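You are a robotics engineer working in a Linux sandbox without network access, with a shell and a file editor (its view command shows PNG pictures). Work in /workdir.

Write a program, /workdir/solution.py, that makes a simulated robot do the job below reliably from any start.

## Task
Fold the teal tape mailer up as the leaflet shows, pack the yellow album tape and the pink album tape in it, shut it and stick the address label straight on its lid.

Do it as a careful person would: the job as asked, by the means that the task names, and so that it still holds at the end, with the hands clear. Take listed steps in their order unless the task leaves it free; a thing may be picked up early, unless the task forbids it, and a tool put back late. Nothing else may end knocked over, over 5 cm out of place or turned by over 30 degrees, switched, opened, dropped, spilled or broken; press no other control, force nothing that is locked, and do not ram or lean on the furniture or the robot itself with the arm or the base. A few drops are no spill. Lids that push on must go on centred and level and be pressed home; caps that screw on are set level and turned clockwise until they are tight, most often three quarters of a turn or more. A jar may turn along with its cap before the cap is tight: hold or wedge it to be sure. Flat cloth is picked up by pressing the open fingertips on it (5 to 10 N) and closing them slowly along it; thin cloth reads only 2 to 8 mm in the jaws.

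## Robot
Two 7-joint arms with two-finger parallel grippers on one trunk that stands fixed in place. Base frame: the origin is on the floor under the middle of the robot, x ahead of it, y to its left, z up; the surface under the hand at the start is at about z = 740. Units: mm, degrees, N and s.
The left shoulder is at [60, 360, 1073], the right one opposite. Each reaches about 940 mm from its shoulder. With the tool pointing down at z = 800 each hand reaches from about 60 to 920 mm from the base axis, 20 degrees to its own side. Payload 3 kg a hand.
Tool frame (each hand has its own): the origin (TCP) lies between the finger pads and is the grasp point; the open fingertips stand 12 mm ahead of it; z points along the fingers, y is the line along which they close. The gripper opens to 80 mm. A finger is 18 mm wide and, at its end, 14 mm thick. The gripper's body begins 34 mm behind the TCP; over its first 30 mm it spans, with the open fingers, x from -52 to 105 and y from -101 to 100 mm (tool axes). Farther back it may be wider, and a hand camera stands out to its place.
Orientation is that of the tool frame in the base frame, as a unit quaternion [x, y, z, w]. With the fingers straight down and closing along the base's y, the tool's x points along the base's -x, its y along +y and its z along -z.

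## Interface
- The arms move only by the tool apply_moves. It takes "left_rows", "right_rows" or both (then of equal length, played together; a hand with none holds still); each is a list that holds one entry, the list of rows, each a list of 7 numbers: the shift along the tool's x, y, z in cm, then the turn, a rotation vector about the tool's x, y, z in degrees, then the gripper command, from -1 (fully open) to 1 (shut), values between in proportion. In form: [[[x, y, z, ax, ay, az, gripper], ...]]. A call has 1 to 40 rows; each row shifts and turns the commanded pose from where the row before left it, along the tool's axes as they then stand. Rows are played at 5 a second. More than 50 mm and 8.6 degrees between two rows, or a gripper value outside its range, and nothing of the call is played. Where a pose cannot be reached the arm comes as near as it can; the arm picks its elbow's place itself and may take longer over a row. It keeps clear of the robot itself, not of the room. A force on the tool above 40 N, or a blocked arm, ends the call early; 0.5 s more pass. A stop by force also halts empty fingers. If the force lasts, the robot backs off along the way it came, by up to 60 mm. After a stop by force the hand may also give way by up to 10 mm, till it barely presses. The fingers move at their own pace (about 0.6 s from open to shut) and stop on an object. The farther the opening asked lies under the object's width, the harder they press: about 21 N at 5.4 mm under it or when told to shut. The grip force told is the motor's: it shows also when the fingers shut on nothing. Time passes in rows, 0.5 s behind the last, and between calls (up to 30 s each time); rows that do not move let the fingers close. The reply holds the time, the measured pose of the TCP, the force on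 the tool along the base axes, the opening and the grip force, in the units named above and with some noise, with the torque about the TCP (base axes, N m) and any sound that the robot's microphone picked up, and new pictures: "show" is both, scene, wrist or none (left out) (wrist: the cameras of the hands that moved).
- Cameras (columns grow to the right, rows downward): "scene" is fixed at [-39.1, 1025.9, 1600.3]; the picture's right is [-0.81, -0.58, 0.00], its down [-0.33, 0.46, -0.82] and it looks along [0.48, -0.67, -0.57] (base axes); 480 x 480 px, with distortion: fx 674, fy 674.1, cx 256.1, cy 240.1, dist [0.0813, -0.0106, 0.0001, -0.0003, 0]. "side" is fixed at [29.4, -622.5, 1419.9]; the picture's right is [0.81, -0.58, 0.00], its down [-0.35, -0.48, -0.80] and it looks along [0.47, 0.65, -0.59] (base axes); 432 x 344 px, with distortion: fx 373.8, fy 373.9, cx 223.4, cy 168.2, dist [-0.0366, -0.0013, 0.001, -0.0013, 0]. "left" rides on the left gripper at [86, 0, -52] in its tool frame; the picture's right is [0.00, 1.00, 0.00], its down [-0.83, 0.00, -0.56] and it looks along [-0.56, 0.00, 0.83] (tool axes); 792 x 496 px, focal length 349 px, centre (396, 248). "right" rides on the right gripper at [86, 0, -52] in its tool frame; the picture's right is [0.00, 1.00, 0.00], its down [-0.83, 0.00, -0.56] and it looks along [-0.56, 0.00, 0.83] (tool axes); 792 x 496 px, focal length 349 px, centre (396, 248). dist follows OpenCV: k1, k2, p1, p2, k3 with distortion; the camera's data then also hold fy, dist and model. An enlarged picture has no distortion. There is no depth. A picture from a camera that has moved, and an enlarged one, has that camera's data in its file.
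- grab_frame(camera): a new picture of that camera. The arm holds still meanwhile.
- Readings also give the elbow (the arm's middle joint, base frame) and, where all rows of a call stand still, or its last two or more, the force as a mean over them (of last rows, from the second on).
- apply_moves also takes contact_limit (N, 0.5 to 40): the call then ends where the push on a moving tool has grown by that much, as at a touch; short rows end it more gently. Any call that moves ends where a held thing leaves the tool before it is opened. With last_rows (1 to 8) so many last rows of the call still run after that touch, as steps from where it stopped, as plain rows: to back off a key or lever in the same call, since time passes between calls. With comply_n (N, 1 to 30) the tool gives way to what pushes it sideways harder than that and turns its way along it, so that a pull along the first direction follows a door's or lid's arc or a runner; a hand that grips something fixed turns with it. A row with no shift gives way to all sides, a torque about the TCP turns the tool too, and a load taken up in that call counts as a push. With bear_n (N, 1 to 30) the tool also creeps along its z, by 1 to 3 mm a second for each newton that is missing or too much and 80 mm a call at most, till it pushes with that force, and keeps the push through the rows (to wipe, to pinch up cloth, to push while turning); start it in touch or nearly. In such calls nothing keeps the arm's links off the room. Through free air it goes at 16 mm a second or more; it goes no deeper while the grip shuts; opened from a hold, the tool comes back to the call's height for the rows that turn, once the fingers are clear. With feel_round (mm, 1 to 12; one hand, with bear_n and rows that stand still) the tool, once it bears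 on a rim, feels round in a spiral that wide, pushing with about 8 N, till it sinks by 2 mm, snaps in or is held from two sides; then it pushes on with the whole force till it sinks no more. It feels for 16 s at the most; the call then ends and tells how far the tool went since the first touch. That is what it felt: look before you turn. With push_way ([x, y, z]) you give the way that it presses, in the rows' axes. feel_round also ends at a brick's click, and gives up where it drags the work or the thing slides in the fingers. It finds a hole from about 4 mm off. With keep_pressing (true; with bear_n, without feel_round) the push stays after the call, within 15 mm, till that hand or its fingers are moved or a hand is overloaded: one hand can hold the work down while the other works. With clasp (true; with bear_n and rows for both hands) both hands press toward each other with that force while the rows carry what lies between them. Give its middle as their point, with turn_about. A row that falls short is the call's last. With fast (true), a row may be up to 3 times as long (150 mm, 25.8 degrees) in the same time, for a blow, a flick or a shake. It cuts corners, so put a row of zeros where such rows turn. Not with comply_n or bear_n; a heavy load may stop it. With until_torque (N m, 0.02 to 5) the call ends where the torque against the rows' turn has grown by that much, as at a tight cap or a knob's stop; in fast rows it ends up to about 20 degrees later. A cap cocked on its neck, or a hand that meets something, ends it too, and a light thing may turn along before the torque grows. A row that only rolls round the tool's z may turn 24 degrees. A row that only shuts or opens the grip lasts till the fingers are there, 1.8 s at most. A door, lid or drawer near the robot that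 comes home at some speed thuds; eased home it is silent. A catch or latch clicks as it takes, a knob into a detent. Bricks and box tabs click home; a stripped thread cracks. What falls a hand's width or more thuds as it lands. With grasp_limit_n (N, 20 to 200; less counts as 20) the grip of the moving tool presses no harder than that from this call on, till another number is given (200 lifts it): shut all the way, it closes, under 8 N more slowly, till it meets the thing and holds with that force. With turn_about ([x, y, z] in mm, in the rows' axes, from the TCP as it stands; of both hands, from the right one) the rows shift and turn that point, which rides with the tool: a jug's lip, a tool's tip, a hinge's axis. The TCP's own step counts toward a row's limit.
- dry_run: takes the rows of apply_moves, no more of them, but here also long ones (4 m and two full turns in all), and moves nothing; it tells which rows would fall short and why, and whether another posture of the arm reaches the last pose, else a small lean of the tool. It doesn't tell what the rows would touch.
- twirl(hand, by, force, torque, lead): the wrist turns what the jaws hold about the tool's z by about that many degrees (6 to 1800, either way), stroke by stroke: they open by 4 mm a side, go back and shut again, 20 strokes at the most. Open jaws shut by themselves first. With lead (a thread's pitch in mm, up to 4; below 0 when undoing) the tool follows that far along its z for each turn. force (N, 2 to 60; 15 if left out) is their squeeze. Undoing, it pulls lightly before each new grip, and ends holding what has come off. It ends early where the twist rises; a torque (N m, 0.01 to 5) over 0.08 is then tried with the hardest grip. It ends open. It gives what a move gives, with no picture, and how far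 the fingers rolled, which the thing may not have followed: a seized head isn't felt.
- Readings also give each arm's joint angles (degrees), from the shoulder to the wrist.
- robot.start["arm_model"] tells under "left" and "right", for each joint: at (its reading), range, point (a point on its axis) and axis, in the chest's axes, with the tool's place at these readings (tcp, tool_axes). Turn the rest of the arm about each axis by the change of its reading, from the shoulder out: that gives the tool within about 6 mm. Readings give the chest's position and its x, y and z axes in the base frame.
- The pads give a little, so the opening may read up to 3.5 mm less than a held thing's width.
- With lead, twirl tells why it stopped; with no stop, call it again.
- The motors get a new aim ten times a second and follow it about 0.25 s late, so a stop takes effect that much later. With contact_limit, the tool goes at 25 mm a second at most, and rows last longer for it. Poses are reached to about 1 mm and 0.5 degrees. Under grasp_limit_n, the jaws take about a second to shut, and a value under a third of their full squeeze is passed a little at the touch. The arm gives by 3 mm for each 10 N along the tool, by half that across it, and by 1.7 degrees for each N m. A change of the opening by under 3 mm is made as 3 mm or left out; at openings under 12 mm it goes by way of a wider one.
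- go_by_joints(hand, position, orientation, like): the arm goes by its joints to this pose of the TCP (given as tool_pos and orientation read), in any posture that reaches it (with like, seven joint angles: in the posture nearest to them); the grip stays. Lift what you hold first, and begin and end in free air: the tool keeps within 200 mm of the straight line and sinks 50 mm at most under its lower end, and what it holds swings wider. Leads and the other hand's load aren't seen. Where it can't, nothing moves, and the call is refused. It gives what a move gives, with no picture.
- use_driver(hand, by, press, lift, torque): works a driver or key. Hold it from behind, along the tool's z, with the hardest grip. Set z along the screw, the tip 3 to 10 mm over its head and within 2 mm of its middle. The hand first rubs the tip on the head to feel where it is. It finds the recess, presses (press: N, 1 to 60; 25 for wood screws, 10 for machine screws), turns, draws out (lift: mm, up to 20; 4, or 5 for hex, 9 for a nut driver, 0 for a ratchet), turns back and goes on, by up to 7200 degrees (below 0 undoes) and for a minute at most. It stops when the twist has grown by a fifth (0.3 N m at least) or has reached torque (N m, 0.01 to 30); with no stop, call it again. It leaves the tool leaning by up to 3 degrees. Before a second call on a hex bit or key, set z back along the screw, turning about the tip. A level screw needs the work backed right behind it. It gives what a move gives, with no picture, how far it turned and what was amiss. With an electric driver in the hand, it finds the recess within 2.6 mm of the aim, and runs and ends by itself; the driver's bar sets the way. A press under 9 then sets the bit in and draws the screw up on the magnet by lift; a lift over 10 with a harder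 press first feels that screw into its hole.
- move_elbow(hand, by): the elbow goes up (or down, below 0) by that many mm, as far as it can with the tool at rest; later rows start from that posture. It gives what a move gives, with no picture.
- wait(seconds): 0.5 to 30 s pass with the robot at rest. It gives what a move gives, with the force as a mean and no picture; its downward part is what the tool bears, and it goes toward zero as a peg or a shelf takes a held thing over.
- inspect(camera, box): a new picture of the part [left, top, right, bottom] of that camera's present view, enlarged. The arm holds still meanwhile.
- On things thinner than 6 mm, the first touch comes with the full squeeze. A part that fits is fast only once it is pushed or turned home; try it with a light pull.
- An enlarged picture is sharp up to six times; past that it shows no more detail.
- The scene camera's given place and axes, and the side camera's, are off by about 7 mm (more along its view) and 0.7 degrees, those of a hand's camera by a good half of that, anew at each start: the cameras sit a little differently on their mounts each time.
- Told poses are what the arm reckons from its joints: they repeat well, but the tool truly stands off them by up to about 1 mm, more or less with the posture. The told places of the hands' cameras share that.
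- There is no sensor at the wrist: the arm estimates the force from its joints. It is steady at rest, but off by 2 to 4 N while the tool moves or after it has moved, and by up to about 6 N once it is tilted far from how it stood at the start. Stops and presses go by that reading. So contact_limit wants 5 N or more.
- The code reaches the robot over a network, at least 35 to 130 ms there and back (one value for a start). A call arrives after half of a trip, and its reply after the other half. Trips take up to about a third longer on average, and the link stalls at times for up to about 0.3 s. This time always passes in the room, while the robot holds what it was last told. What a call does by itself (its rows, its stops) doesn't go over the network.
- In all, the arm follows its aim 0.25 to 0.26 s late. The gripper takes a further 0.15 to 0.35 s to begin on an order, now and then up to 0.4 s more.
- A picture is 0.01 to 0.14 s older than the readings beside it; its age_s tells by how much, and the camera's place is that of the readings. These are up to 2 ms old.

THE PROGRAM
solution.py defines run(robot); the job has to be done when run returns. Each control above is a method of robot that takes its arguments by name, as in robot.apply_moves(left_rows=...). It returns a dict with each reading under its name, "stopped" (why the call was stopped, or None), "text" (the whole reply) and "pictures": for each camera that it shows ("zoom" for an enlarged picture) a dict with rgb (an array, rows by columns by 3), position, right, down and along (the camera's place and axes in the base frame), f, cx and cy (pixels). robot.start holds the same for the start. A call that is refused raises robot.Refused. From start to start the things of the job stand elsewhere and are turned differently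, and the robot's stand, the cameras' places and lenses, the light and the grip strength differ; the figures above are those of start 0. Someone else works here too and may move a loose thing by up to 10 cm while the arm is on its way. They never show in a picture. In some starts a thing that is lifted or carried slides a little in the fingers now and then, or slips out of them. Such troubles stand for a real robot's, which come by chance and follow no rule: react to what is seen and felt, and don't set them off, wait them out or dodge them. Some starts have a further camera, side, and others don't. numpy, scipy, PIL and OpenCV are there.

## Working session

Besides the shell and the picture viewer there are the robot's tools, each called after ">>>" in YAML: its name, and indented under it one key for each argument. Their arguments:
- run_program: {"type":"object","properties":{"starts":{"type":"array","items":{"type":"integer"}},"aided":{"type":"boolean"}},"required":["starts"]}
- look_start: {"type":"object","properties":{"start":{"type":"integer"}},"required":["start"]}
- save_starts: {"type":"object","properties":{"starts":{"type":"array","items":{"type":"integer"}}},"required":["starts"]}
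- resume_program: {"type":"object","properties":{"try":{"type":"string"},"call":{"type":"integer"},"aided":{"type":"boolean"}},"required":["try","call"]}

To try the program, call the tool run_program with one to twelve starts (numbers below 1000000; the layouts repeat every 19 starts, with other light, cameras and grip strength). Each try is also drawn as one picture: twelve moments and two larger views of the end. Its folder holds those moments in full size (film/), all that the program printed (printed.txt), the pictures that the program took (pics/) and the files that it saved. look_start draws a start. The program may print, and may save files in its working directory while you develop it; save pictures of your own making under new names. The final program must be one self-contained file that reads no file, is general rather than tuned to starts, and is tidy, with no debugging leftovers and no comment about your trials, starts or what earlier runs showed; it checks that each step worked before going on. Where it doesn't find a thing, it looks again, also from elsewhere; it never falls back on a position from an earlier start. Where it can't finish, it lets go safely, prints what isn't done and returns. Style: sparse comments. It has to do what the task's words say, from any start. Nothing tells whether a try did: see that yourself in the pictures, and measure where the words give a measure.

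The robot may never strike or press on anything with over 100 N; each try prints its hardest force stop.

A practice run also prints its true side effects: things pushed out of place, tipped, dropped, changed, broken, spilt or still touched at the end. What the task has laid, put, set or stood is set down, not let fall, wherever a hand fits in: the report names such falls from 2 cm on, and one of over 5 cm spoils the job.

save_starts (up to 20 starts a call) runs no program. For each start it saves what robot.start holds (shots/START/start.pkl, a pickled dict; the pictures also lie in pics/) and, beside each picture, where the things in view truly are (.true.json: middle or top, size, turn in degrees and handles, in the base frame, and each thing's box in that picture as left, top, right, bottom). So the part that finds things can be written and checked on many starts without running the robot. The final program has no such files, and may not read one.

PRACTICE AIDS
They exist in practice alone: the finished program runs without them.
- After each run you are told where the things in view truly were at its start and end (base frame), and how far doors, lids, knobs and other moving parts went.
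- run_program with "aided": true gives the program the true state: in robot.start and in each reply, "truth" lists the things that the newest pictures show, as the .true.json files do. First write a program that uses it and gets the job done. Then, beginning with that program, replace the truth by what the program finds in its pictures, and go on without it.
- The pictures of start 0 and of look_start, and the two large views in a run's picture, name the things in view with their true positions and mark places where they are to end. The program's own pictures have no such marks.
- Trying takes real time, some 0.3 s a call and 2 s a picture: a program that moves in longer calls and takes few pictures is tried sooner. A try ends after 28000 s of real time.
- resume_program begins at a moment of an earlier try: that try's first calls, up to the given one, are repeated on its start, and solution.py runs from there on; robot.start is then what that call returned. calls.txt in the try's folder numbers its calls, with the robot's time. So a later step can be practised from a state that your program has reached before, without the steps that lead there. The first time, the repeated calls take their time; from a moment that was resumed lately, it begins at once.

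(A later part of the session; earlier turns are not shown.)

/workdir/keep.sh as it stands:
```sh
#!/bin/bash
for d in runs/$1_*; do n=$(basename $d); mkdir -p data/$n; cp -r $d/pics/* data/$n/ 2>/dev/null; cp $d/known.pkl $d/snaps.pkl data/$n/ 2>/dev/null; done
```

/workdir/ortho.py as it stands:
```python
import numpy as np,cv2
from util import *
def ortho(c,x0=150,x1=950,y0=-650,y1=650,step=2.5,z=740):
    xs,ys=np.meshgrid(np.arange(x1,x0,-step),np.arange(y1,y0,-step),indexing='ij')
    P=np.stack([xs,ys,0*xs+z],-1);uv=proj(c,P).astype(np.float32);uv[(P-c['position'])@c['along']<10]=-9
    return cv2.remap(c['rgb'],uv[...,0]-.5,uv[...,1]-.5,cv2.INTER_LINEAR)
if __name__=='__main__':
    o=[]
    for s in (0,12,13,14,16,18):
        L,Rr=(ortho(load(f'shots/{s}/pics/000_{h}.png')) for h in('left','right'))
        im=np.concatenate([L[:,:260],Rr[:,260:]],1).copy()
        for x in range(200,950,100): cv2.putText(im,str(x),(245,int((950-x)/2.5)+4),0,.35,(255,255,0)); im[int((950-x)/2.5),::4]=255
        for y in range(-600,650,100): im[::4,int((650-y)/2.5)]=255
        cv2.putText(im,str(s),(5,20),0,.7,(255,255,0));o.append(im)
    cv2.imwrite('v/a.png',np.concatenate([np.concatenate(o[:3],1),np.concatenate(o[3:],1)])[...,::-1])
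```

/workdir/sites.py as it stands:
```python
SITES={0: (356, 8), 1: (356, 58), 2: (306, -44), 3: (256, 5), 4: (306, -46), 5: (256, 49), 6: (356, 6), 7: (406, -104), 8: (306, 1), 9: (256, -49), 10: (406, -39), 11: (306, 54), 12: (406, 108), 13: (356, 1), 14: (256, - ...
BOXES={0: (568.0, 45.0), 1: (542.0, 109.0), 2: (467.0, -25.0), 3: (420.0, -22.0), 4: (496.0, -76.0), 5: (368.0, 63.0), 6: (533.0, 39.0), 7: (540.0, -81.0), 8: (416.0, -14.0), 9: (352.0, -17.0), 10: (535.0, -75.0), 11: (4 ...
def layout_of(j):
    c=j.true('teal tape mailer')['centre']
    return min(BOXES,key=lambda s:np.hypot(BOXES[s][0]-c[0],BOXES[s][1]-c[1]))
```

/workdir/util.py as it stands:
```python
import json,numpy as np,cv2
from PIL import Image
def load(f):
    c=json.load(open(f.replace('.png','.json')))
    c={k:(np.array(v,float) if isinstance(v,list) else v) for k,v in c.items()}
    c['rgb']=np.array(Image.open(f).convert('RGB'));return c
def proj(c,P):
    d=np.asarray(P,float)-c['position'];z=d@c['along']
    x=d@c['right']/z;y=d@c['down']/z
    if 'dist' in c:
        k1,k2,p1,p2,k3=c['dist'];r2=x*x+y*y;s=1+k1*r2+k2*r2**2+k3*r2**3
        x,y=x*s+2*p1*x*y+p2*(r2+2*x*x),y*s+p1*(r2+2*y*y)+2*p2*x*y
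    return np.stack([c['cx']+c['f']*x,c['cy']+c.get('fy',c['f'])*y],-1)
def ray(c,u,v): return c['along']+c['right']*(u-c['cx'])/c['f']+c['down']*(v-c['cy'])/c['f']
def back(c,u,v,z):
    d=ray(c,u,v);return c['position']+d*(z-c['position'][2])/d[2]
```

>>> run_program:
  starts: [35,41,33,62]
  aided: true

```text
start 35: the program ran to its end; ended at 477 s after 194 calls; force stops 0; side effects: none; picture: runs/081_start35/film.png
truly, at the start (base frame, mm): teal tape mailer middle [447.0, 59.0, 741.0], turned -82.0 degrees; yellow album tape middle [433.0, -266.0, 783.0], turned 82.0 degrees; teal tape mailer inside top [451.0, 59.0, 743.0], turned -82.0 degrees; pink album tape middle [364.0, -256.0, 783.0], turned 82.0 degrees; address label middle [343.0, 410.0, 815.0], turned -93.0 degrees; mailer leaflet middle [661.0, 434.0, 873.0], turned -87.0 degrees; pickup leaflet middle [676.0, -320.0, 873.0], turned 90.0 degrees; teal tape mailer left lid wing middle [605.0, 181.0, 741.0], turned to 0.0 degrees (shut 90.0, open 0.0); teal tape mailer left back ear middle [517.0, 179.0, 741.0], turned to 0.0 degrees (shut 90.0, open 0.0); teal tape mailer left inner wall middle [422.0, 243.0, 741.0], turned to 0.0 degrees (shut 90.0, open 0.0); label feeder middle [380.0, 408.0, 777.0], turned -93.0 degrees; teal tape mailer left wall top middle [426.0, 210.0, 741.0], turned to 0.0 degrees (shut 90.0, open 0.0); teal tape mailer left outer wall middle [431.0, 177.0, 741.0], turned to -0.0 degrees (shut 90.0, open 0.0); power tube middle [485.0, -457.0, 794.0], turned -90.0 degrees; tape holder middle [399.0, -261.0, 751.0], turned 82.0 degrees; blue pole magnet middle [815.0, 259.0, 759.0], turned 90.0 degrees
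truly, at the end (base frame, mm): teal tape mailer middle [419.0, 40.0, 741.0], turned -90.0 degrees; yellow album tape middle [419.0, 41.0, 751.0], turned 89.0 degrees; teal tape mailer inside top [423.0, 40.0, 743.0], turned -90.0 degrees; pink album tape middle [414.0, 43.0, 768.0], turned 86.0 degrees; address label middle [417.0, 21.0, 802.0], turned -90.0 degrees; teal tape mailer right wall top middle [420.0, -45.0, 803.0], turned to 80.3 degrees (shut 90.0, open 0.0); teal tape mailer left wall top middle [419.0, 125.0, 803.0], turned to 82.6 degrees (shut 90.0, open 0.0); label feeder middle [381.0, 408.0, 777.0], turned -93.0 degrees; teal tape mailer right outer wall middle [420.0, -48.0, 772.0], turned to 89.6 degrees (shut 90.0, open 0.0); teal tape mailer right lid wing middle [421.0, -34.0, 778.0], turned to 98.3 degrees (shut 90.0, open 0.0); teal tape mailer right inner wall middle [420.0, -41.0, 774.0], turned to 98.9 degrees (shut 90.0, open 0.0); teal tape mailer right front ear middle [388.0, -45.0, 771.0], turned to 89.5 degrees (shut 90.0, open 0.0); tape holder middle [398.0, -261.0, 751.0], turned 82.0 degrees; teal tape mailer right back ear middle [451.0, -45.0, 770.0], turned to 89.5 degrees (shut 90.0, open 0.0); teal tape mailer left outer wall middle [419.0, 129.0, 772.0], turned to 89.6 degrees (shut 90.0, open 0.0); teal tape mailer left lid wing middle [420.0, 114.0, 778.0], turned to 98.2 degrees (shut 90.0, open 0.0)
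truly, parts that move: teal tape mailer left lid wing turns from 90 (shut) to 0 (open) degrees: 0 at the start, -6.1 to 169.3 on the way, 98.2 at the end; teal tape mailer left back ear turns from 90 (shut) to 0 (open) degrees: 0 at the start, 0 to 130.6 on the way, 89.5 at the end; teal tape mailer left inner wall turns from 90 (shut) to 0 (open) degrees: 0 at the start, 0 to 119.4 on the way, 96.7 at the end; teal tape mailer left wall top turns from 90 (shut) to 0 (open) degrees: 0 at the start, 0 to 99.2 on the way, 82.6 at the end; teal tape mailer left outer wall turns from 90 (shut) to 0 (open) degrees: -0 at the start, -0.2 to 90.4 on the way, 89.6 at the end; teal tape mailer left front ear turns from 90 (shut) to 0 (open) degrees: -0 at the start, -0 to 150.6 on the way, 89.5 at the end; teal tape mailer right inner wall turns from 90 (shut) to 0 (open) degrees: 0 at the start, 0 to 120.7 on the way, 98.9 at the end; teal tape mailer right wall top turns from 90 (shut) to 0 (open) degrees: 0 at the start, 0 to 80.6 on the way, 80.3 at the end
end t477 box(-2,1,1) y0 t0 llw=98 lwt=83 riw=99 rlw=98 rwt=80 ~A(-4,-18,62)y-90t2 ~P(-7,4,28)y86t0 ~Y(-2,2,11)y89t0

start 41: the program ran to its end; ended at 394 s after 161 calls; force stops 0; side effects: order label is still touched; picture: runs/081_start41/film.png
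truly, at the start (base frame, mm): teal tape mailer middle [420.0, -22.0, 741.0], turned -91.0 degrees; yellow album tape middle [397.0, -316.0, 783.0], turned -99.0 degrees; teal tape mailer inside top [424.0, -22.0, 743.0], turned -91.0 degrees; pink album tape middle [466.0, -327.0, 783.0], turned -99.0 degrees; address label middle [374.0, 387.0, 815.0], turned -125.0 degrees; pickup leaflet middle [676.0, -370.0, 873.0], turned 90.0 degrees; mailer leaflet middle [650.0, 381.0, 873.0], turned -89.0 degrees; teal tape mailer left lid wing middle [595.0, 74.0, 741.0], turned to 0.0 degrees (shut 90.0, open 0.0); teal tape mailer left back ear middle [508.0, 86.0, 741.0], turned to 0.0 degrees (shut 90.0, open 0.0); power tube middle [485.0, -507.0, 794.0], turned -90.0 degrees; tape holder middle [431.0, -321.0, 751.0], turned -99.0 degrees; teal tape mailer left inner wall middle [423.0, 164.0, 741.0], turned to 0.0 degrees (shut 90.0, open 0.0); teal tape mailer left wall top middle [423.0, 130.0, 741.0], turned to 0.0 degrees (shut 90.0, open 0.0); teal tape mailer left outer wall middle [422.0, 97.0, 741.0], turned to -0.0 degrees (shut 90.0, open 0.0); label feeder middle [405.0, 366.0, 777.0], turned -125.0 degrees; teal tape mailer right lid wing middle [592.0, -125.0, 741.0], turned to 0.0 degrees (shut 90.0, open 0.0)
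truly, at the end (base frame, mm): teal tape mailer middle [422.0, 6.0, 741.0], turned -90.0 degrees; yellow album tape middle [428.0, 6.0, 751.0], turned -92.0 degrees; teal tape mailer inside top [426.0, 6.0, 743.0], turned -90.0 degrees; pink album tape middle [432.0, 5.0, 768.0], turned -90.0 degrees; address label middle [379.0, 381.0, 896.0], turned -125.0 degrees; label feeder middle [405.0, 366.0, 777.0], turned -124.0 degrees; mailer leaflet middle [650.0, 381.0, 873.0], turned -89.0 degrees; teal tape mailer right wall top middle [422.0, -79.0, 803.0], turned to 80.8 degrees (shut 90.0, open 0.0); orange mini plug middle [401.0, 666.0, 745.0], turned -90.0 degrees; teal tape mailer left wall top middle [422.0, 91.0, 803.0], turned to 84.8 degrees (shut 90.0, open 0.0); teal tape mailer right outer wall middle [422.0, -82.0, 772.0], turned to 89.6 degrees (shut 90.0, open 0.0); teal tape mailer right lid wing middle [423.0, -68.0, 778.0], turned to 97.9 degrees (shut 90.0, open 0.0); teal tape mailer right inner wall middle [422.0, -75.0, 774.0], turned to 98.4 degrees (shut 90.0, open 0.0); teal tape mailer right front ear middle [390.0, -79.0, 771.0], turned to 89.5 degrees (shut 90.0, open 0.0); tape holder middle [431.0, -321.0, 751.0], turned -99.0 degrees; teal tape mailer left outer wall middle [422.0, 95.0, 772.0], turned to 89.6 degrees (shut 90.0, open 0.0)
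truly, parts that move: teal tape mailer left lid wing turns from 90 (shut) to 0 (open) degrees: 0 at the start, -6.3 to 169 on the way, 98 at the end; teal tape mailer left back ear turns from 90 (shut) to 0 (open) degrees: 0 at the start, 0 to 130.8 on the way, 89.5 at the end; teal tape mailer left inner wall turns from 90 (shut) to 0 (open) degrees: 0 at the start, 0 to 117 on the way, 94.5 at the end; teal tape mailer left wall top turns from 90 (shut) to 0 (open) degrees: 0 at the start, 0 to 99.1 on the way, 84.8 at the end; teal tape mailer left outer wall turns from 90 (shut) to 0 (open) degrees: -0 at the start, -0 to 90.4 on the way, 89.6 at the end; teal tape mailer right lid wing turns from 90 (shut) to 0 (open) degrees: 0 at the start, -0.4 to 169.1 on the way, 97.9 at the end; teal tape mailer right inner wall turns from 90 (shut) to 0 (open) degrees: 0 at the start, 0 to 119.8 on the way, 98.4 at the end; teal tape mailer right wall top turns from 90 (shut) to 0 (open) degrees: 0 at the start, 0 to 81 on the way, 80.8 at the end
FAILED a hand did not get to its place
fail t394 L(-51,384,181.1) F(0,1,-3) w0.4 R(-26,-235,325.3) F(1,1,0) w79.6 box(1,1,1) y0 t0 lwt=85 riw=98 rlw=98 rwt=81 ~P(11,0,28)y-90t180 ~Y(7,1,11)y-92t180

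start 33: the program ran to its end; ended at 473 s after 186 calls; force stops 0; side effects: none; picture: runs/081_start33/film.png
truly, at the start (base frame, mm): teal tape mailer middle [408.0, -47.0, 741.0], turned -116.0 degrees; yellow album tape middle [348.0, -454.0, 783.0], turned -178.0 degrees; teal tape mailer inside top [411.0, -49.0, 743.0], turned -116.0 degrees; pink album tape middle [351.0, -524.0, 783.0], turned -178.0 degrees; address label middle [405.0, 247.0, 815.0], turned -102.0 degrees; teal tape mailer left outer wall middle [460.0, 59.0, 741.0], turned to -0.0 degrees (shut 90.0, open 0.0); teal tape mailer left wall top middle [475.0, 90.0, 741.0], turned to 0.0 degrees (shut 90.0, open 0.0); teal tape mailer left inner wall middle [490.0, 120.0, 741.0], turned to 0.0 degrees (shut 90.0, open 0.0); teal tape mailer left back ear middle [533.0, 13.0, 741.0], turned to 0.0 degrees (shut 90.0, open 0.0); teal tape mailer left front ear middle [379.0, 89.0, 741.0], turned to -0.0 degrees (shut 90.0, open 0.0); label feeder middle [442.0, 239.0, 777.0], turned -102.0 degrees; teal tape mailer back wall middle [486.0, -86.0, 741.0], turned to -0.0 degrees (shut 90.0, open 0.0); teal tape mailer left lid wing middle [607.0, -35.0, 741.0], turned to 0.0 degrees (shut 90.0, open 0.0); teal tape mailer front wall middle [330.0, -9.0, 741.0], turned to 0.0 degrees (shut 90.0, open 0.0); teal tape mailer lid middle [563.0, -124.0, 741.0], turned to -0.0 degrees (shut 90.0, open 0.0); mailer leaflet middle [689.0, 285.0, 873.0], turned -90.0 degrees
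truly, at the end (base frame, mm): teal tape mailer middle [420.0, -45.0, 741.0], turned -90.0 degrees; teal tape mailer inside top [424.0, -45.0, 743.0], turned -90.0 degrees; pink album tape middle [438.0, -44.0, 768.0], turned -90.0 degrees; address label middle [414.0, -63.0, 802.0], turned -90.0 degrees; teal tape mailer left wall top middle [419.0, 40.0, 803.0], turned to 81.4 degrees (shut 90.0, open 0.0); label feeder middle [442.0, 239.0, 777.0], turned -102.0 degrees; teal tape mailer left lid wing middle [420.0, 29.0, 778.0], turned to 98.6 degrees (shut 90.0, open 0.0); teal tape mailer left outer wall middle [419.0, 44.0, 772.0], turned to 89.6 degrees (shut 90.0, open 0.0); teal tape mailer left inner wall middle [419.0, 37.0, 774.0], turned to 97.8 degrees (shut 90.0, open 0.0); teal tape mailer left front ear middle [387.0, 40.0, 771.0], turned to 89.5 degrees (shut 90.0, open 0.0); teal tape mailer left back ear middle [450.0, 40.0, 770.0], turned to 89.5 degrees (shut 90.0, open 0.0); teal tape mailer lid middle [420.0, -45.0, 800.0], turned to 91.5 degrees (shut 90.0, open 0.0); teal tape mailer right wall top middle [420.0, -130.0, 803.0], turned to 80.5 degrees (shut 90.0, open 0.0); teal tape mailer front wall middle [363.0, -45.0, 772.0], turned to 89.3 degrees (shut 90.0, open 0.0); teal tape mailer tuck flap middle [366.0, -45.0, 771.0], turned to 88.1 degrees (shut 90.0, open 0.0); teal tape mailer right outer wall middle [420.0, -133.0, 772.0], turned to 89.6 degrees (shut 90.0, open 0.0)
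truly, parts that move: teal tape mailer left outer wall turns from 90 (shut) to 0 (open) degrees: -0 at the start, -0 to 90.4 on the way, 89.6 at the end; teal tape mailer left wall top turns from 90 (shut) to 0 (open) degrees: 0 at the start, 0 to 99 on the way, 81.4 at the end; teal tape mailer left inner wall turns from 90 (shut) to 0 (open) degrees: 0 at the start, 0 to 119.2 on the way, 97.8 at the end; teal tape mailer left back ear turns from 90 (shut) to 0 (open) degrees: 0 at the start, 0 to 130.9 on the way, 89.5 at the end; teal tape mailer left front ear turns from 90 (shut) to 0 (open) degrees: -0 at the start, -0 to 151.1 on the way, 89.5 at the end; teal tape mailer back wall turns from 90 (shut) to 0 (open) degrees: -0 at the start, -0 to 136.4 on the way, 90.9 at the end; teal tape mailer left lid wing turns from 90 (shut) to 0 (open) degrees: 0 at the start, -8.3 to 169.3 on the way, 98.6 at the end; teal tape mailer front wall turns from 90 (shut) to 0 (open) degrees: 0 at the start, -31.7 to 92.5 on the way, 89.3 at the end
end t472 box(-1,0,1) y0 t0 lid=92 liw=98 llw=99 lwt=81 rwt=80 tuck=88 ~A(-7,-18,62)y-90t2 ~P(17,1,28)y-90t180 ~Y(-5,1,11)y-90t180

start 62: the program ran to its end; ended at 478 s after 191 calls; force stops 1, the hardest at 40 N; side effects: none; picture: runs/081_start62/film.png
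truly, at the start (base frame, mm): teal tape mailer middle [368.0, 63.0, 741.0], turned -91.0 degrees; yellow album tape middle [434.0, -268.0, 783.0], turned 147.0 degrees; teal tape mailer inside top [372.0, 63.0, 743.0], turned -91.0 degrees; pink album tape middle [395.0, -326.0, 783.0], turned 147.0 degrees; address label middle [355.0, 348.0, 815.0], turned -74.0 degrees; teal tape mailer right inner wall middle [364.0, -123.0, 741.0], turned to 0.0 degrees (shut 90.0, open 0.0); tape holder middle [415.0, -297.0, 751.0], turned 147.0 degrees; teal tape mailer right wall top middle [365.0, -90.0, 741.0], turned to 0.0 degrees (shut 90.0, open 0.0); teal tape mailer right back ear middle [451.0, -49.0, 741.0], turned to 0.0 degrees (shut 90.0, open 0.0); teal tape mailer right outer wall middle [366.0, -56.0, 741.0], turned to -0.0 degrees (shut 90.0, open 0.0); teal tape mailer right lid wing middle [539.0, -41.0, 741.0], turned to 0.0 degrees (shut 90.0, open 0.0); teal tape mailer left lid wing middle [544.0, 158.0, 741.0], turned to 0.0 degrees (shut 90.0, open 0.0); pickup leaflet middle [676.0, -320.0, 873.0], turned 90.0 degrees; teal tape mailer left back ear middle [457.0, 171.0, 741.0], turned to 0.0 degrees (shut 90.0, open 0.0); teal tape mailer right front ear middle [280.0, -45.0, 741.0], turned to -0.0 degrees (shut 90.0, open 0.0); mailer leaflet middle [633.0, 435.0, 873.0], turned -90.0 degrees
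truly, at the end (base frame, mm): teal tape mailer middle [422.0, 23.0, 741.0], turned -90.0 degrees; yellow album tape middle [434.0, 24.0, 751.0], turned 90.0 degrees; teal tape mailer inside top [426.0, 23.0, 743.0], turned -90.0 degrees; pink album tape middle [425.0, 25.0, 768.0], turned 91.0 degrees; address label middle [418.0, 6.0, 802.0], turned -85.0 degrees; teal tape mailer right wall top middle [422.0, -63.0, 803.0], turned to 80.2 degrees (shut 90.0, open 0.0); label feeder middle [391.0, 358.0, 777.0], turned -74.0 degrees; teal tape mailer left wall top middle [422.0, 108.0, 803.0], turned to 87.9 degrees (shut 90.0, open 0.0); teal tape mailer right outer wall middle [422.0, -66.0, 772.0], turned to 89.6 degrees (shut 90.0, open 0.0); teal tape mailer right lid wing middle [423.0, -51.0, 778.0], turned to 98.6 degrees (shut 90.0, open 0.0); teal tape mailer right inner wall middle [422.0, -59.0, 774.0], turned to 99.0 degrees (shut 90.0, open 0.0); teal tape mailer right front ear middle [391.0, -63.0, 771.0], turned to 89.5 degrees (shut 90.0, open 0.0); teal tape mailer right back ear middle [453.0, -62.0, 770.0], turned to 89.5 degrees (shut 90.0, open 0.0); teal tape mailer lid middle [423.0, 23.0, 800.0], turned to 91.5 degrees (shut 90.0, open 0.0); tape holder middle [415.0, -297.0, 751.0], turned 147.0 degrees; teal tape mailer left outer wall middle [422.0, 111.0, 772.0], turned to 89.5 degrees (shut 90.0, open 0.0)
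truly, parts that move: teal tape mailer right inner wall turns from 90 (shut) to 0 (open) degrees: 0 at the start, 0 to 121 on the way, 99 at the end; teal tape mailer right wall top turns from 90 (shut) to 0 (open) degrees: 0 at the start, 0 to 80.6 on the way, 80.2 at the end; teal tape mailer right back ear turns from 90 (shut) to 0 (open) degrees: 0 at the start, -0.2 to 132.1 on the way, 89.5 at the end; teal tape mailer right outer wall turns from 90 (shut) to 0 (open) degrees: -0 at the start, -0.8 to 100.3 on the way, 89.6 at the end; teal tape mailer right lid wing turns from 90 (shut) to 0 (open) degrees: 0 at the start, -1.5 to 169.5 on the way, 98.6 at the end; teal tape mailer left lid wing turns from 90 (shut) to 0 (open) degrees: 0 at the start, -7.5 to 170.4 on the way, 98.6 at the end; teal tape mailer left back ear turns from 90 (shut) to 0 (open) degrees: 0 at the start, 0 to 130 on the way, 89.5 at the end; teal tape mailer right front ear turns from 90 (shut) to 0 (open) degrees: -0 at the start, -0 to 143.3 on the way, 89.5 at the end
end t478 box(1,3,1) y0 t0 lid=92 lwt=88 riw=99 rlw=99 rwt=80 ~A(-3,-14,62)y-85t2 ~P(4,5,28)y91t0 ~Y(13,4,11)y90t0
```

```bash
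cd /workdir; ./keep.sh 081; for s in 35 41 33 62; do echo == $s; grep -E "^ *!|^(stood|press|tray|in|out|take|woff|lean|let go|shut|closed|skew.*|swung|labpinch|peeled|laid|labhold|away|stuck) " runs/081_start$s/trace.txt | sed -E 's/ (lwt|rwt|liw|riw|lbe|lfe|rbe|rfe)=[0-9-]*//g; s/ ~[PY]\([^)]*\)y[-0-9]*t[0-9]*//g' | cut -c1-200 | grep -v "^take\|^out"; done
```

```text
== 35
stood #22 t45 L(100,21,7.2) F(2,4,21) w79.9 R(-57,-60,32.5) F(-4,-1,8) w2.7 box(-0,-1,1) y0 t0 fw=90
press #59 t162 R(-1,-91,19.0) F(-3,7,16) w14.3 box(0,-3,2) y0 t0 heard: click, click
press #76 t216 L(1,90,19.9) F(-4,-9,25) w15.0 box(-1,3,1) y1 t0
press #80 t227 L(0,91,18.8) F(-2,-7,17) w15.0 box(0,2,2) y1 t0 heard: click, click
tray #88 t244 box(0,-2,1) y0 t0
in #101 t261 R(10,-1,53.6) F(-0,-3,-0) w16.7 box(2,-2,2) y0 t1
in #115 t284 R(-5,-1,66.7) F(-0,-3,-1) w16.7 box(3,-2,1) y0 t0
woff #129 t327 R(0,-150,219.5) F(0,0,0) w20.1 box(0,-2,2) y0 t0 rlw=98
lean #131 t332 R(-0,-89,63.9) F(2,-9,31) w79.9 box(0,-2,1) y0 t0 rlw=98
let go #132 t334 box(0,-2,1) y0 t0 rlw=98
woff #139 t362 L(-1,150,220.0) F(0,-0,0) w19.4 box(0,0,1) y0 t0 bw=89 llw=98 rlw=98
shut #148 t390 L(-52,27,62.7) F(-4,3,17) w79.6 box(1,1,1) y0 t0 lid=92 rlw=98 tuck=88
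closed #153 t410 box(0,1,1) y0 t0 llw=98 rlw=98
swung #164 t417 R(-88,372,155.5) F(1,-3,1) w79.9 box(0,1,1) y0 t0 llw=98
skewr30 #164 t417 R(-88,372,155.5) F(1,-3,1) w79.9 box(0,1,1) y0 t0 llw=98
labpinch #169 t424 R(-100,372,87.5) F(1,-2,1) w0.3 box(0,1,1) y0 t0 llw=98
peeled #170 t427 R(-84,371,215.3) F(2,-3,0) w0.3 box(0,1,1) y0 t0 llw=98
laid #180 t440 R(-27,-18,73.8) F(2,-2,1) w0.3 box(-2,1,1) y0 t0 lid=92 llw=98 rlw=98 tuck=88 ~A(0,-18,75)y-90t2
labhold #183 t447 L(29,-18,68.9) F(1,4,16) w0.0 box(-2,1,1) y0 t0 lid=92 llw=98 rlw=98 tuck=88 ~A(0,-19,75)y-90t6
away #184 t450 R(-59,-19,90.2) F(3,-3,1) w20.4 box(-2,1,1) y0 t0 lid=91 llw=98 rlw=98 tuck=88 ~A(-4,-19,63)y-90t3
stuck #189 t471 R(-31,-19,73.1) F(0,0,1) w0.0 box(-2,1,1) y0 t0 lid=92 llw=98 rlw=98 tuck=88 ~A(-4,-18,62)y-90t2
== 41
stood #22 t45 L(100,22,7.1) F(-1,5,20) w80.1 R(-56,-60,34.7) F(1,-2,19) w2.9 box(0,-1,1) y0 t0 fw=89
press #59 t162 R(-1,-91,20.2) F(-2,8,18) w15.0 box(1,-3,2) y0 t0 heard: click, click
press #76 t214 L(-0,90,18.3) F(-2,-5,15) w15.2 box(-2,2,2) y0 t0 heard: click, click
tray #84 t228 box(-2,-1,1) y0 t0
in #97 t245 R(10,-0,53.8) F(2,1,-2) w16.5 box(2,0,2) y-1 t0
in #111 t265 R(-5,-0,67.0) F(2,-0,-1) w16.5 box(3,-1,1) y0 t0
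woff #125 t306 R(-1,-150,220.0) F(2,1,0) w20.2 box(0,0,2) y0 t0 rlw=98
lean #127 t311 R(-1,-89,64.4) F(-3,-8,26) w79.6 box(0,-1,1) y0 t0 rlw=98
let go #128 t313 box(0,-1,1) y0 t0 rlw=98
woff #135 t339 L(-0,149,219.0) F(1,-1,-1) w19.6 box(0,1,1) y0 t0 llw=98 rlw=98
shut #144 t367 L(-53,27,62.6) F(-4,4,14) w79.6 box(1,1,1) y0 t0 lid=92 rlw=98 tuck=88
closed #149 t380 box(1,1,1) y0 t0 llw=98 rlw=98
swung #155 t384 L(-56,388,155.4) F(0,0,-2) w79.9 box(1,1,1) y0 t0 rlw=98
skewl15 #155 t384 L(-56,388,155.4) F(0,0,-2) w79.9 box(1,1,1) y0 t0 rlw=98
labpinch #160 t391 L(-64,394,87.6) F(2,-0,-0) w0.4 box(1,1,1) y0 t0
  ! 161 left hand short row 12 (row 12: joint 5, 6 at its end (1 is at the shoulder); short by 13.0 mm and 0.0 degrees)
== 33
stood #22 t47 L(101,22,7.7) F(-1,3,17) w80.2 R(-57,-60,32.1) F(-1,-5,12) w2.7 box(-0,-1,1) y0 t0 fw=90
press #60 t170 R(-0,-91,19.0) F(-3,7,20) w14.4 box(2,-3,2) y0 t0 rlw=3 heard: click, click
press #78 t224 L(-0,90,19.0) F(0,-6,16) w14.8 box(0,2,1) y1 t0 heard: click, click
tray #86 t238 box(-1,-1,1) y0 t0 rlw=3
in #99 t258 R(11,-1,54.3) F(-2,-1,1) w16.3 box(1,-1,2) y1 t0
in #113 t281 R(-5,-0,66.5) F(-1,-0,1) w16.3 box(2,-1,1) y1 t0 lid=-2
woff #127 t324 R(-1,-150,219.3) F(-0,-0,-0) w20.5 box(-1,-1,2) y0 t0 rlw=97
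lean #128 t327 R(-1,-88,64.2) F(-2,-9,30) w80.2 box(-1,-1,2) y0 t0 rlw=97
let go #129 t330 box(-1,-1,1) y0 t0 rlw=97
woff #136 t356 L(-1,150,219.5) F(-1,0,-0) w20.1 box(-1,0,1) y0 t0 llw=99 rlw=97
shut #145 t385 L(-52,28,62.8) F(-3,4,17) w79.4 box(0,0,1) y0 t0 lid=92 rlw=97 tuck=88
closed #150 t399 box(0,0,1) y0 t0 lid=92 llw=99 tuck=88
skewr0 #156 t407 R(-27,294,154.8) F(0,-2,1) w80.2 box(0,0,1) y0 t0 lid=92 llw=99 tuck=88
labpinch #161 t414 R(-38,296,86.9) F(-0,-1,2) w0.4 box(0,0,1) y0 t0 lid=92 llw=99 tuck=88
peeled #162 t418 R(-21,292,215.0) F(-0,-0,-1) w0.4 box(0,0,1) y0 t0 lid=92 llw=99 tuck=88
laid #172 t432 R(-27,-19,73.0) F(0,-0,1) w0.4 box(-2,0,1) y0 t0 lid=92 llw=99 rlw=97 tuck=88 ~A(-3,-18,76)y-90t7
labhold #175 t440 L(29,-19,69.5) F(1,4,14) w0.0 box(-2,0,1) y0 t0 lid=92 llw=99 rlw=97 tuck=88 ~A(-3,-18,76)y-90t11
away #176 t443 R(-59,-18,89.2) F(0,-1,1) w20.5 box(-2,0,1) y0 t0 lid=91 llw=99 rlw=97 tuck=88 ~A(-7,-18,62)y-90t2
stuck #181 t464 R(-31,-18,73.3) F(1,-0,0) w0.0 box(-1,0,1) y0 t0 lid=92 llw=99 rlw=97 tuck=88 ~A(-7,-18,62)y-90t2
== 62
stood #22 t45 L(101,22,7.8) F(-1,3,26) w79.8 R(-57,-60,34.2) F(-2,-4,16) w2.8 box(1,-1,1) y0 t0 fw=90
press #59 t162 R(-1,-90,18.8) F(-4,4,15) w14.3 box(1,-2,2) y0 t0 heard: click, click
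  ! 74 stopped in row 3 (left hand): the force on the tool passed its limit at 40 N (the readings
press #77 t218 L(-0,90,19.4) F(-5,-8,29) w14.6 box(0,3,2) y1 t0
press #81 t229 L(-0,91,17.7) F(-5,-7,21) w14.6 box(0,3,2) y1 t0 heard: click, click
tray #89 t246 box(0,0,1) y0 t0
in #102 t264 R(8,0,57.9) F(-4,-2,11) w16.2 box(0,0,1) y0 t0
in #116 t284 R(-4,0,66.9) F(-1,2,1) w16.5 box(2,0,1) y0 t0
woff #130 t327 R(-1,-150,219.4) F(1,0,-2) w20.2 box(0,0,2) y0 t0 rlw=99
lean #132 t332 R(-1,-89,62.7) F(-2,-9,20) w79.5 box(0,0,1) y0 t0 rlw=99
let go #133 t335 box(0,0,1) y0 t0 rlw=99
woff #140 t363 L(-0,150,219.6) F(-2,-1,1) w20.4 box(0,2,1) y0 t0 llw=99 rlw=99
shut #149 t391 L(-52,28,62.0) F(-8,0,15) w79.5 box(0,3,1) y0 t0 lid=92 rlw=99 tuck=88
closed #154 t410 box(0,3,1) y0 t0 lid=92 rlw=99
skewr5 #161 t417 R(-76,325,154.5) F(0,1,-1) w79.5 box(0,3,1) y0 t0 lid=92 llw=99 tuck=88
labpinch #166 t424 R(-88,322,87.1) F(0,1,1) w0.3 box(0,3,1) y0 t0 lid=92 llw=99 tuck=88
peeled #167 t428 R(-72,326,215.5) F(1,0,-0) w0.3 box(0,3,1) y0 t0 lid=92 llw=99 tuck=88
laid #177 t439 R(-28,-19,72.6) F(1,-0,-0) w0.3 box(1,3,1) y0 t0 lid=92 llw=99 rlw=99 tuck=88 ~A(1,-14,74)y-86t5
labhold #180 t447 L(30,-19,69.5) F(-3,1,21) w0.0 box(1,3,2) y0 t0 lid=92 llw=99 rlw=99 tuck=88 ~A(1,-14,74)y-86t3
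away #181 t450 R(-59,-19,89.4) F(3,0,-0) w20.4 box(0,2,1) y0 t0 lid=91 llw=99 rlw=99 tuck=88 ~A(-3,-14,62)y-85t2
stuck #186 t471 R(-31,-19,72.8) F(-0,-2,-1) w0.0 box(1,3,1) y0 t0 lid=92 llw=99 rlw=99 tuck=88 ~A(-3,-14,62)y-85t2
```

```bash
cd /workdir; for s in 62 35 41; do echo == $s; sed -n '/ck first/,/^tray/p' runs/081_start$s/trace.txt | sed -E 's/ (rwt|riw|rbe|rfe)=[0-9-]*//g' | cut -c1-190 | grep -vE "^(\[|fe|tilt|l100|tray)"; done; python3 -c "
import pickle,numpy as np
for st in (62,35,33):
  S=pickle.load(open(f'runs/081_start{st}/snaps.pkl','rb'))
  for s in S[-11:-2]:
    k={t['name']:t for t in s['truth']}; p,M=s['pose']
    if 'address label' in k and s['cam']=='right': t=k['address label']; print(st,s['n'],s['line'],((np.array(t['centre'])-p)@M).round(0),t['yaw'],t['tilt'],s['known']['teal tape mailer']['centre'])
"
```

```text
== 62
take #61 t170 R(-58,-55,41.6) F(2,-0,-1) w2.8 box(0,-1,3) y0 t1 lbe=73
handed #62 t174 R(-59,-55,40.8) F(2,-1,-2) w2.8 box(0,-1,4) y0 t2 lbe=73
flat #70 t197 L(-20,195,160.4) F(-1,-2,3) w0.0 R(-58,-55,40.5) F(-1,-1,1) w2.8 box(0,0,2) y0 t0 bw=87 fw=88
r90 #72 t201 L(0,123,109.4) F(-1,0,2) w35.8 box(0,-2,2) y0 t0 fw=89 liw=3 low=86 lwt=4
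hooked #73 t207 L(0,77,26.1) F(-2,-3,2) w35.8 box(0,-1,2) y0 t0 bw=88 liw=52 low=90 lwt=99
  ! 74 stopped in row 3 (left hand): the force on the tool passed its limit at 40 N (the readings
sq #75 t211 L(0,83,24.6) F(-1,-2,11) w9.5 box(1,-2,2) y0 t0 liw=119 lwt=60
sq0 #76 t212 L(0,85,24.2) F(-1,2,5) w9.0 box(0,-1,2) y0 t0 liw=114 lwt=66
press #77 t218 L(-0,90,19.4) F(-5,-8,29) w14.6 box(0,3,2) y1 t0 liw=109 lwt=70
sq #79 t223 L(-0,83,23.1) F(-2,-1,5) w9.2 box(1,-1,2) y0 t1 liw=120 lwt=60
sq0 #80 t224 L(-0,84,22.9) F(-2,1,1) w9.0 box(1,-1,2) y0 t0 liw=116 lwt=64
press #81 t229 L(-0,91,17.7) F(-5,-7,21) w14.6 box(0,3,2) y1 t0 liw=92 lwt=89 heard: click, click
slid #86 t240 R(-57,-54,42.0) F(-1,-1,-1) w2.8 box(0,0,4) y0 t1 bw=89 liw=91
== 35
take #61 t170 R(-58,-56,41.6) F(3,-0,1) w3.1 box(-1,-2,3) y0 t1 lbe=73
handed #62 t174 R(-58,-56,40.5) F(2,0,2) w3.1 box(0,-1,4) y0 t2 lbe=73
flat #70 t197 L(-20,195,160.4) F(-0,2,1) w0.0 R(-58,-56,40.7) F(1,0,3) w3.1 box(0,-1,2) y0 t0 bw=87 fw=88 llw=-2
r90 #72 t201 L(-1,123,109.5) F(2,2,0) w35.7 box(0,-1,2) y0 t0 fw=89 liw=3 llw=-2 low=86 lwt=4
hooked #73 t206 L(-0,77,26.0) F(1,0,1) w36.7 box(-1,-1,1) y0 t0 liw=52 low=90 lwt=99
sq #74 t210 L(0,83,25.9) F(1,-4,8) w9.9 box(0,-1,2) y0 t0 liw=116 lwt=64
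sq0 #75 t211 L(0,85,26.0) F(1,-2,6) w9.2 box(0,-1,2) y0 t0 liw=110 lwt=70
press #76 t216 L(1,90,19.9) F(-4,-9,25) w15.0 box(-1,3,1) y1 t0 liw=109 lwt=70
sq #78 t221 L(-0,83,24.2) F(1,-2,2) w9.5 box(0,-1,2) y0 t0 liw=119 lwt=60
sq0 #79 t222 L(-0,84,24.1) F(1,0,1) w8.8 box(0,-1,2) y0 t0 liw=114 lwt=65
press #80 t227 L(0,91,18.8) F(-2,-7,17) w15.0 box(0,2,2) y1 t0 liw=98 lwt=82 heard: click, click
slid #85 t238 R(-57,-56,41.7) F(2,-1,1) w3.1 box(0,-2,3) y0 t1 bw=89 liw=97
== 41
take #61 t170 R(-57,-56,41.1) F(5,1,0) w2.9 box(-1,-1,3) y-1 t0 lbe=74
handed #62 t174 R(-58,-55,40.4) F(1,1,-1) w2.9 box(-2,0,3) y0 t1 lbe=74
flat #70 t195 L(-19,195,160.5) F(-1,1,-1) w0.0 R(-58,-55,40.5) F(0,1,1) w2.9 box(-2,0,2) y0 t0 bw=87 fw=88
r90 #72 t199 L(1,123,109.6) F(1,1,-1) w35.9 box(-2,0,2) y0 t0 fw=89 liw=3 low=86 lwt=3
hooked #73 t205 L(0,77,26.2) F(-1,-1,1) w35.9 box(-2,0,1) y0 t0 bw=88 liw=51 low=90 lwt=99
sq #74 t208 L(1,83,25.6) F(1,-3,3) w9.9 box(-2,-1,2) y0 t0 liw=117 lwt=63
sq0 #75 t209 L(1,84,25.2) F(1,1,2) w9.2 box(-2,-1,2) y0 t0 liw=110 lwt=70
press #76 t214 L(-0,90,18.3) F(-2,-5,15) w15.2 box(-2,2,2) y0 t0 liw=96 lwt=85 heard: click, click
slid #81 t221 R(-57,-55,42.0) F(-0,1,-0) w2.9 box(-1,-1,3) y0 t1 bw=89 liw=94
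62 162 peel_label [ 6. 31. 86.] -74.0 0 [421.0, 23.0, 741.0]
62 164 peel_label [ 0. -3. 10.] -74.0 0 [421.0, 23.0, 741.0]
62 168 peel_label [-2.  3. 40.] -71.0 64 [421.0, 23.0, 741.0]
62 172 stick_label [-3.  3. 40.] -85.0 50 [421.0, 23.0, 741.0]
62 175 stick_label [-4.  3. 40.] -85.0 50 [421.0, 23.0, 741.0]
62 178 stick_label [ -2. -21.  32.] -86.0 5 [422.0, 23.0, 741.0]
35 165 peel_label [38. 32. 76.] -93.0 0 [421.0, 40.0, 741.0]
35 167 peel_label [-2. -2. 10.] -93.0 0 [421.0, 40.0, 741.0]
35 171 peel_label [13.  1. 34.] -93.0 64 [421.0, 40.0, 741.0]
35 175 stick_label [14.  3. 35.] -90.0 51 [421.0, 40.0, 741.0]
35 178 stick_label [13.  3. 34.] -90.0 50 [421.0, 40.0, 741.0]
35 181 stick_label [  9. -20.  28.] -90.0 2 [419.0, 40.0, 741.0]
33 157 peel_label [-1. 30. 87.] -102.0 0 [421.0, -45.0, 741.0]
33 159 peel_label [-1. -3.  9.] -102.0 0 [421.0, -45.0, 741.0]
33 163 peel_label [-0.  3. 34.] -102.0 63 [421.0, -45.0, 741.0]
33 167 stick_label [-1.  4. 34.] -90.0 51 [421.0, -45.0, 741.0]
33 170 stick_label [-0.  4. 34.] -90.0 51 [421.0, -45.0, 741.0]
33 173 stick_label [ -1. -19.  27.] -90.0 7 [419.0, -45.0, 741.0]
```

```bash
cd /workdir; ls data; python3 -c "
import json,glob,collections
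from PIL import Image
C=collections.Counter()
for f in glob.glob('data/*/000_[lr]*t.json')+glob.glob('shots/*/pics/000_[lr]*t.json'):
    c=json.load(open(f)); C[(tuple(sorted(c)),c['f'],c['cx'],c['cy'],Image.open(f[:-4]+'png').size)]+=1
for k,v in C.items(): print(k,v)
"; cat > t_mos.py <<'E'
import sys,glob
from util import *
from ortho import ortho
from sites import *
o=[]
for s in (15,16,13,14):
    d=f'data/079_start{s}'; e,l=SITES[s%19]
    L,R=(ortho(load(f'{d}/{n}.png'),e-60,e+500,l-900,l+900,2.25) for n in('005_left','006_right'))
    L2,R2=(ortho(load(f'{d}/{n}.png'),e-60,e+500,l-900,l+900,2.25) for n in('009_left','010_right'))
    im=np.concatenate([np.concatenate([L[:,:400],R[:,400:]],1),np.concatenate([R2[:,:400],L2[:,400:]],1)],1).copy()
    im[::3,::int(round(200/2.25))]=255
    o.append(im)
cv2.imwrite('v/a.png',np.concatenate(o)[...,::-1])
E
python3 t_mos.py
```

```text
079_start13
079_start14
079_start15
079_start16
079_start17
079_start3
079_start4
079_start5
079_start8
079_start9
080_start14
080_start16
080_start3
080_start7
081_start33
081_start35
081_start41
081_start62
(('age_s', 'along', 'cx', 'cy', 'down', 'f', 'position', 'right'), 348.7, 396.0, 248.0, (792, 496)) 74
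```

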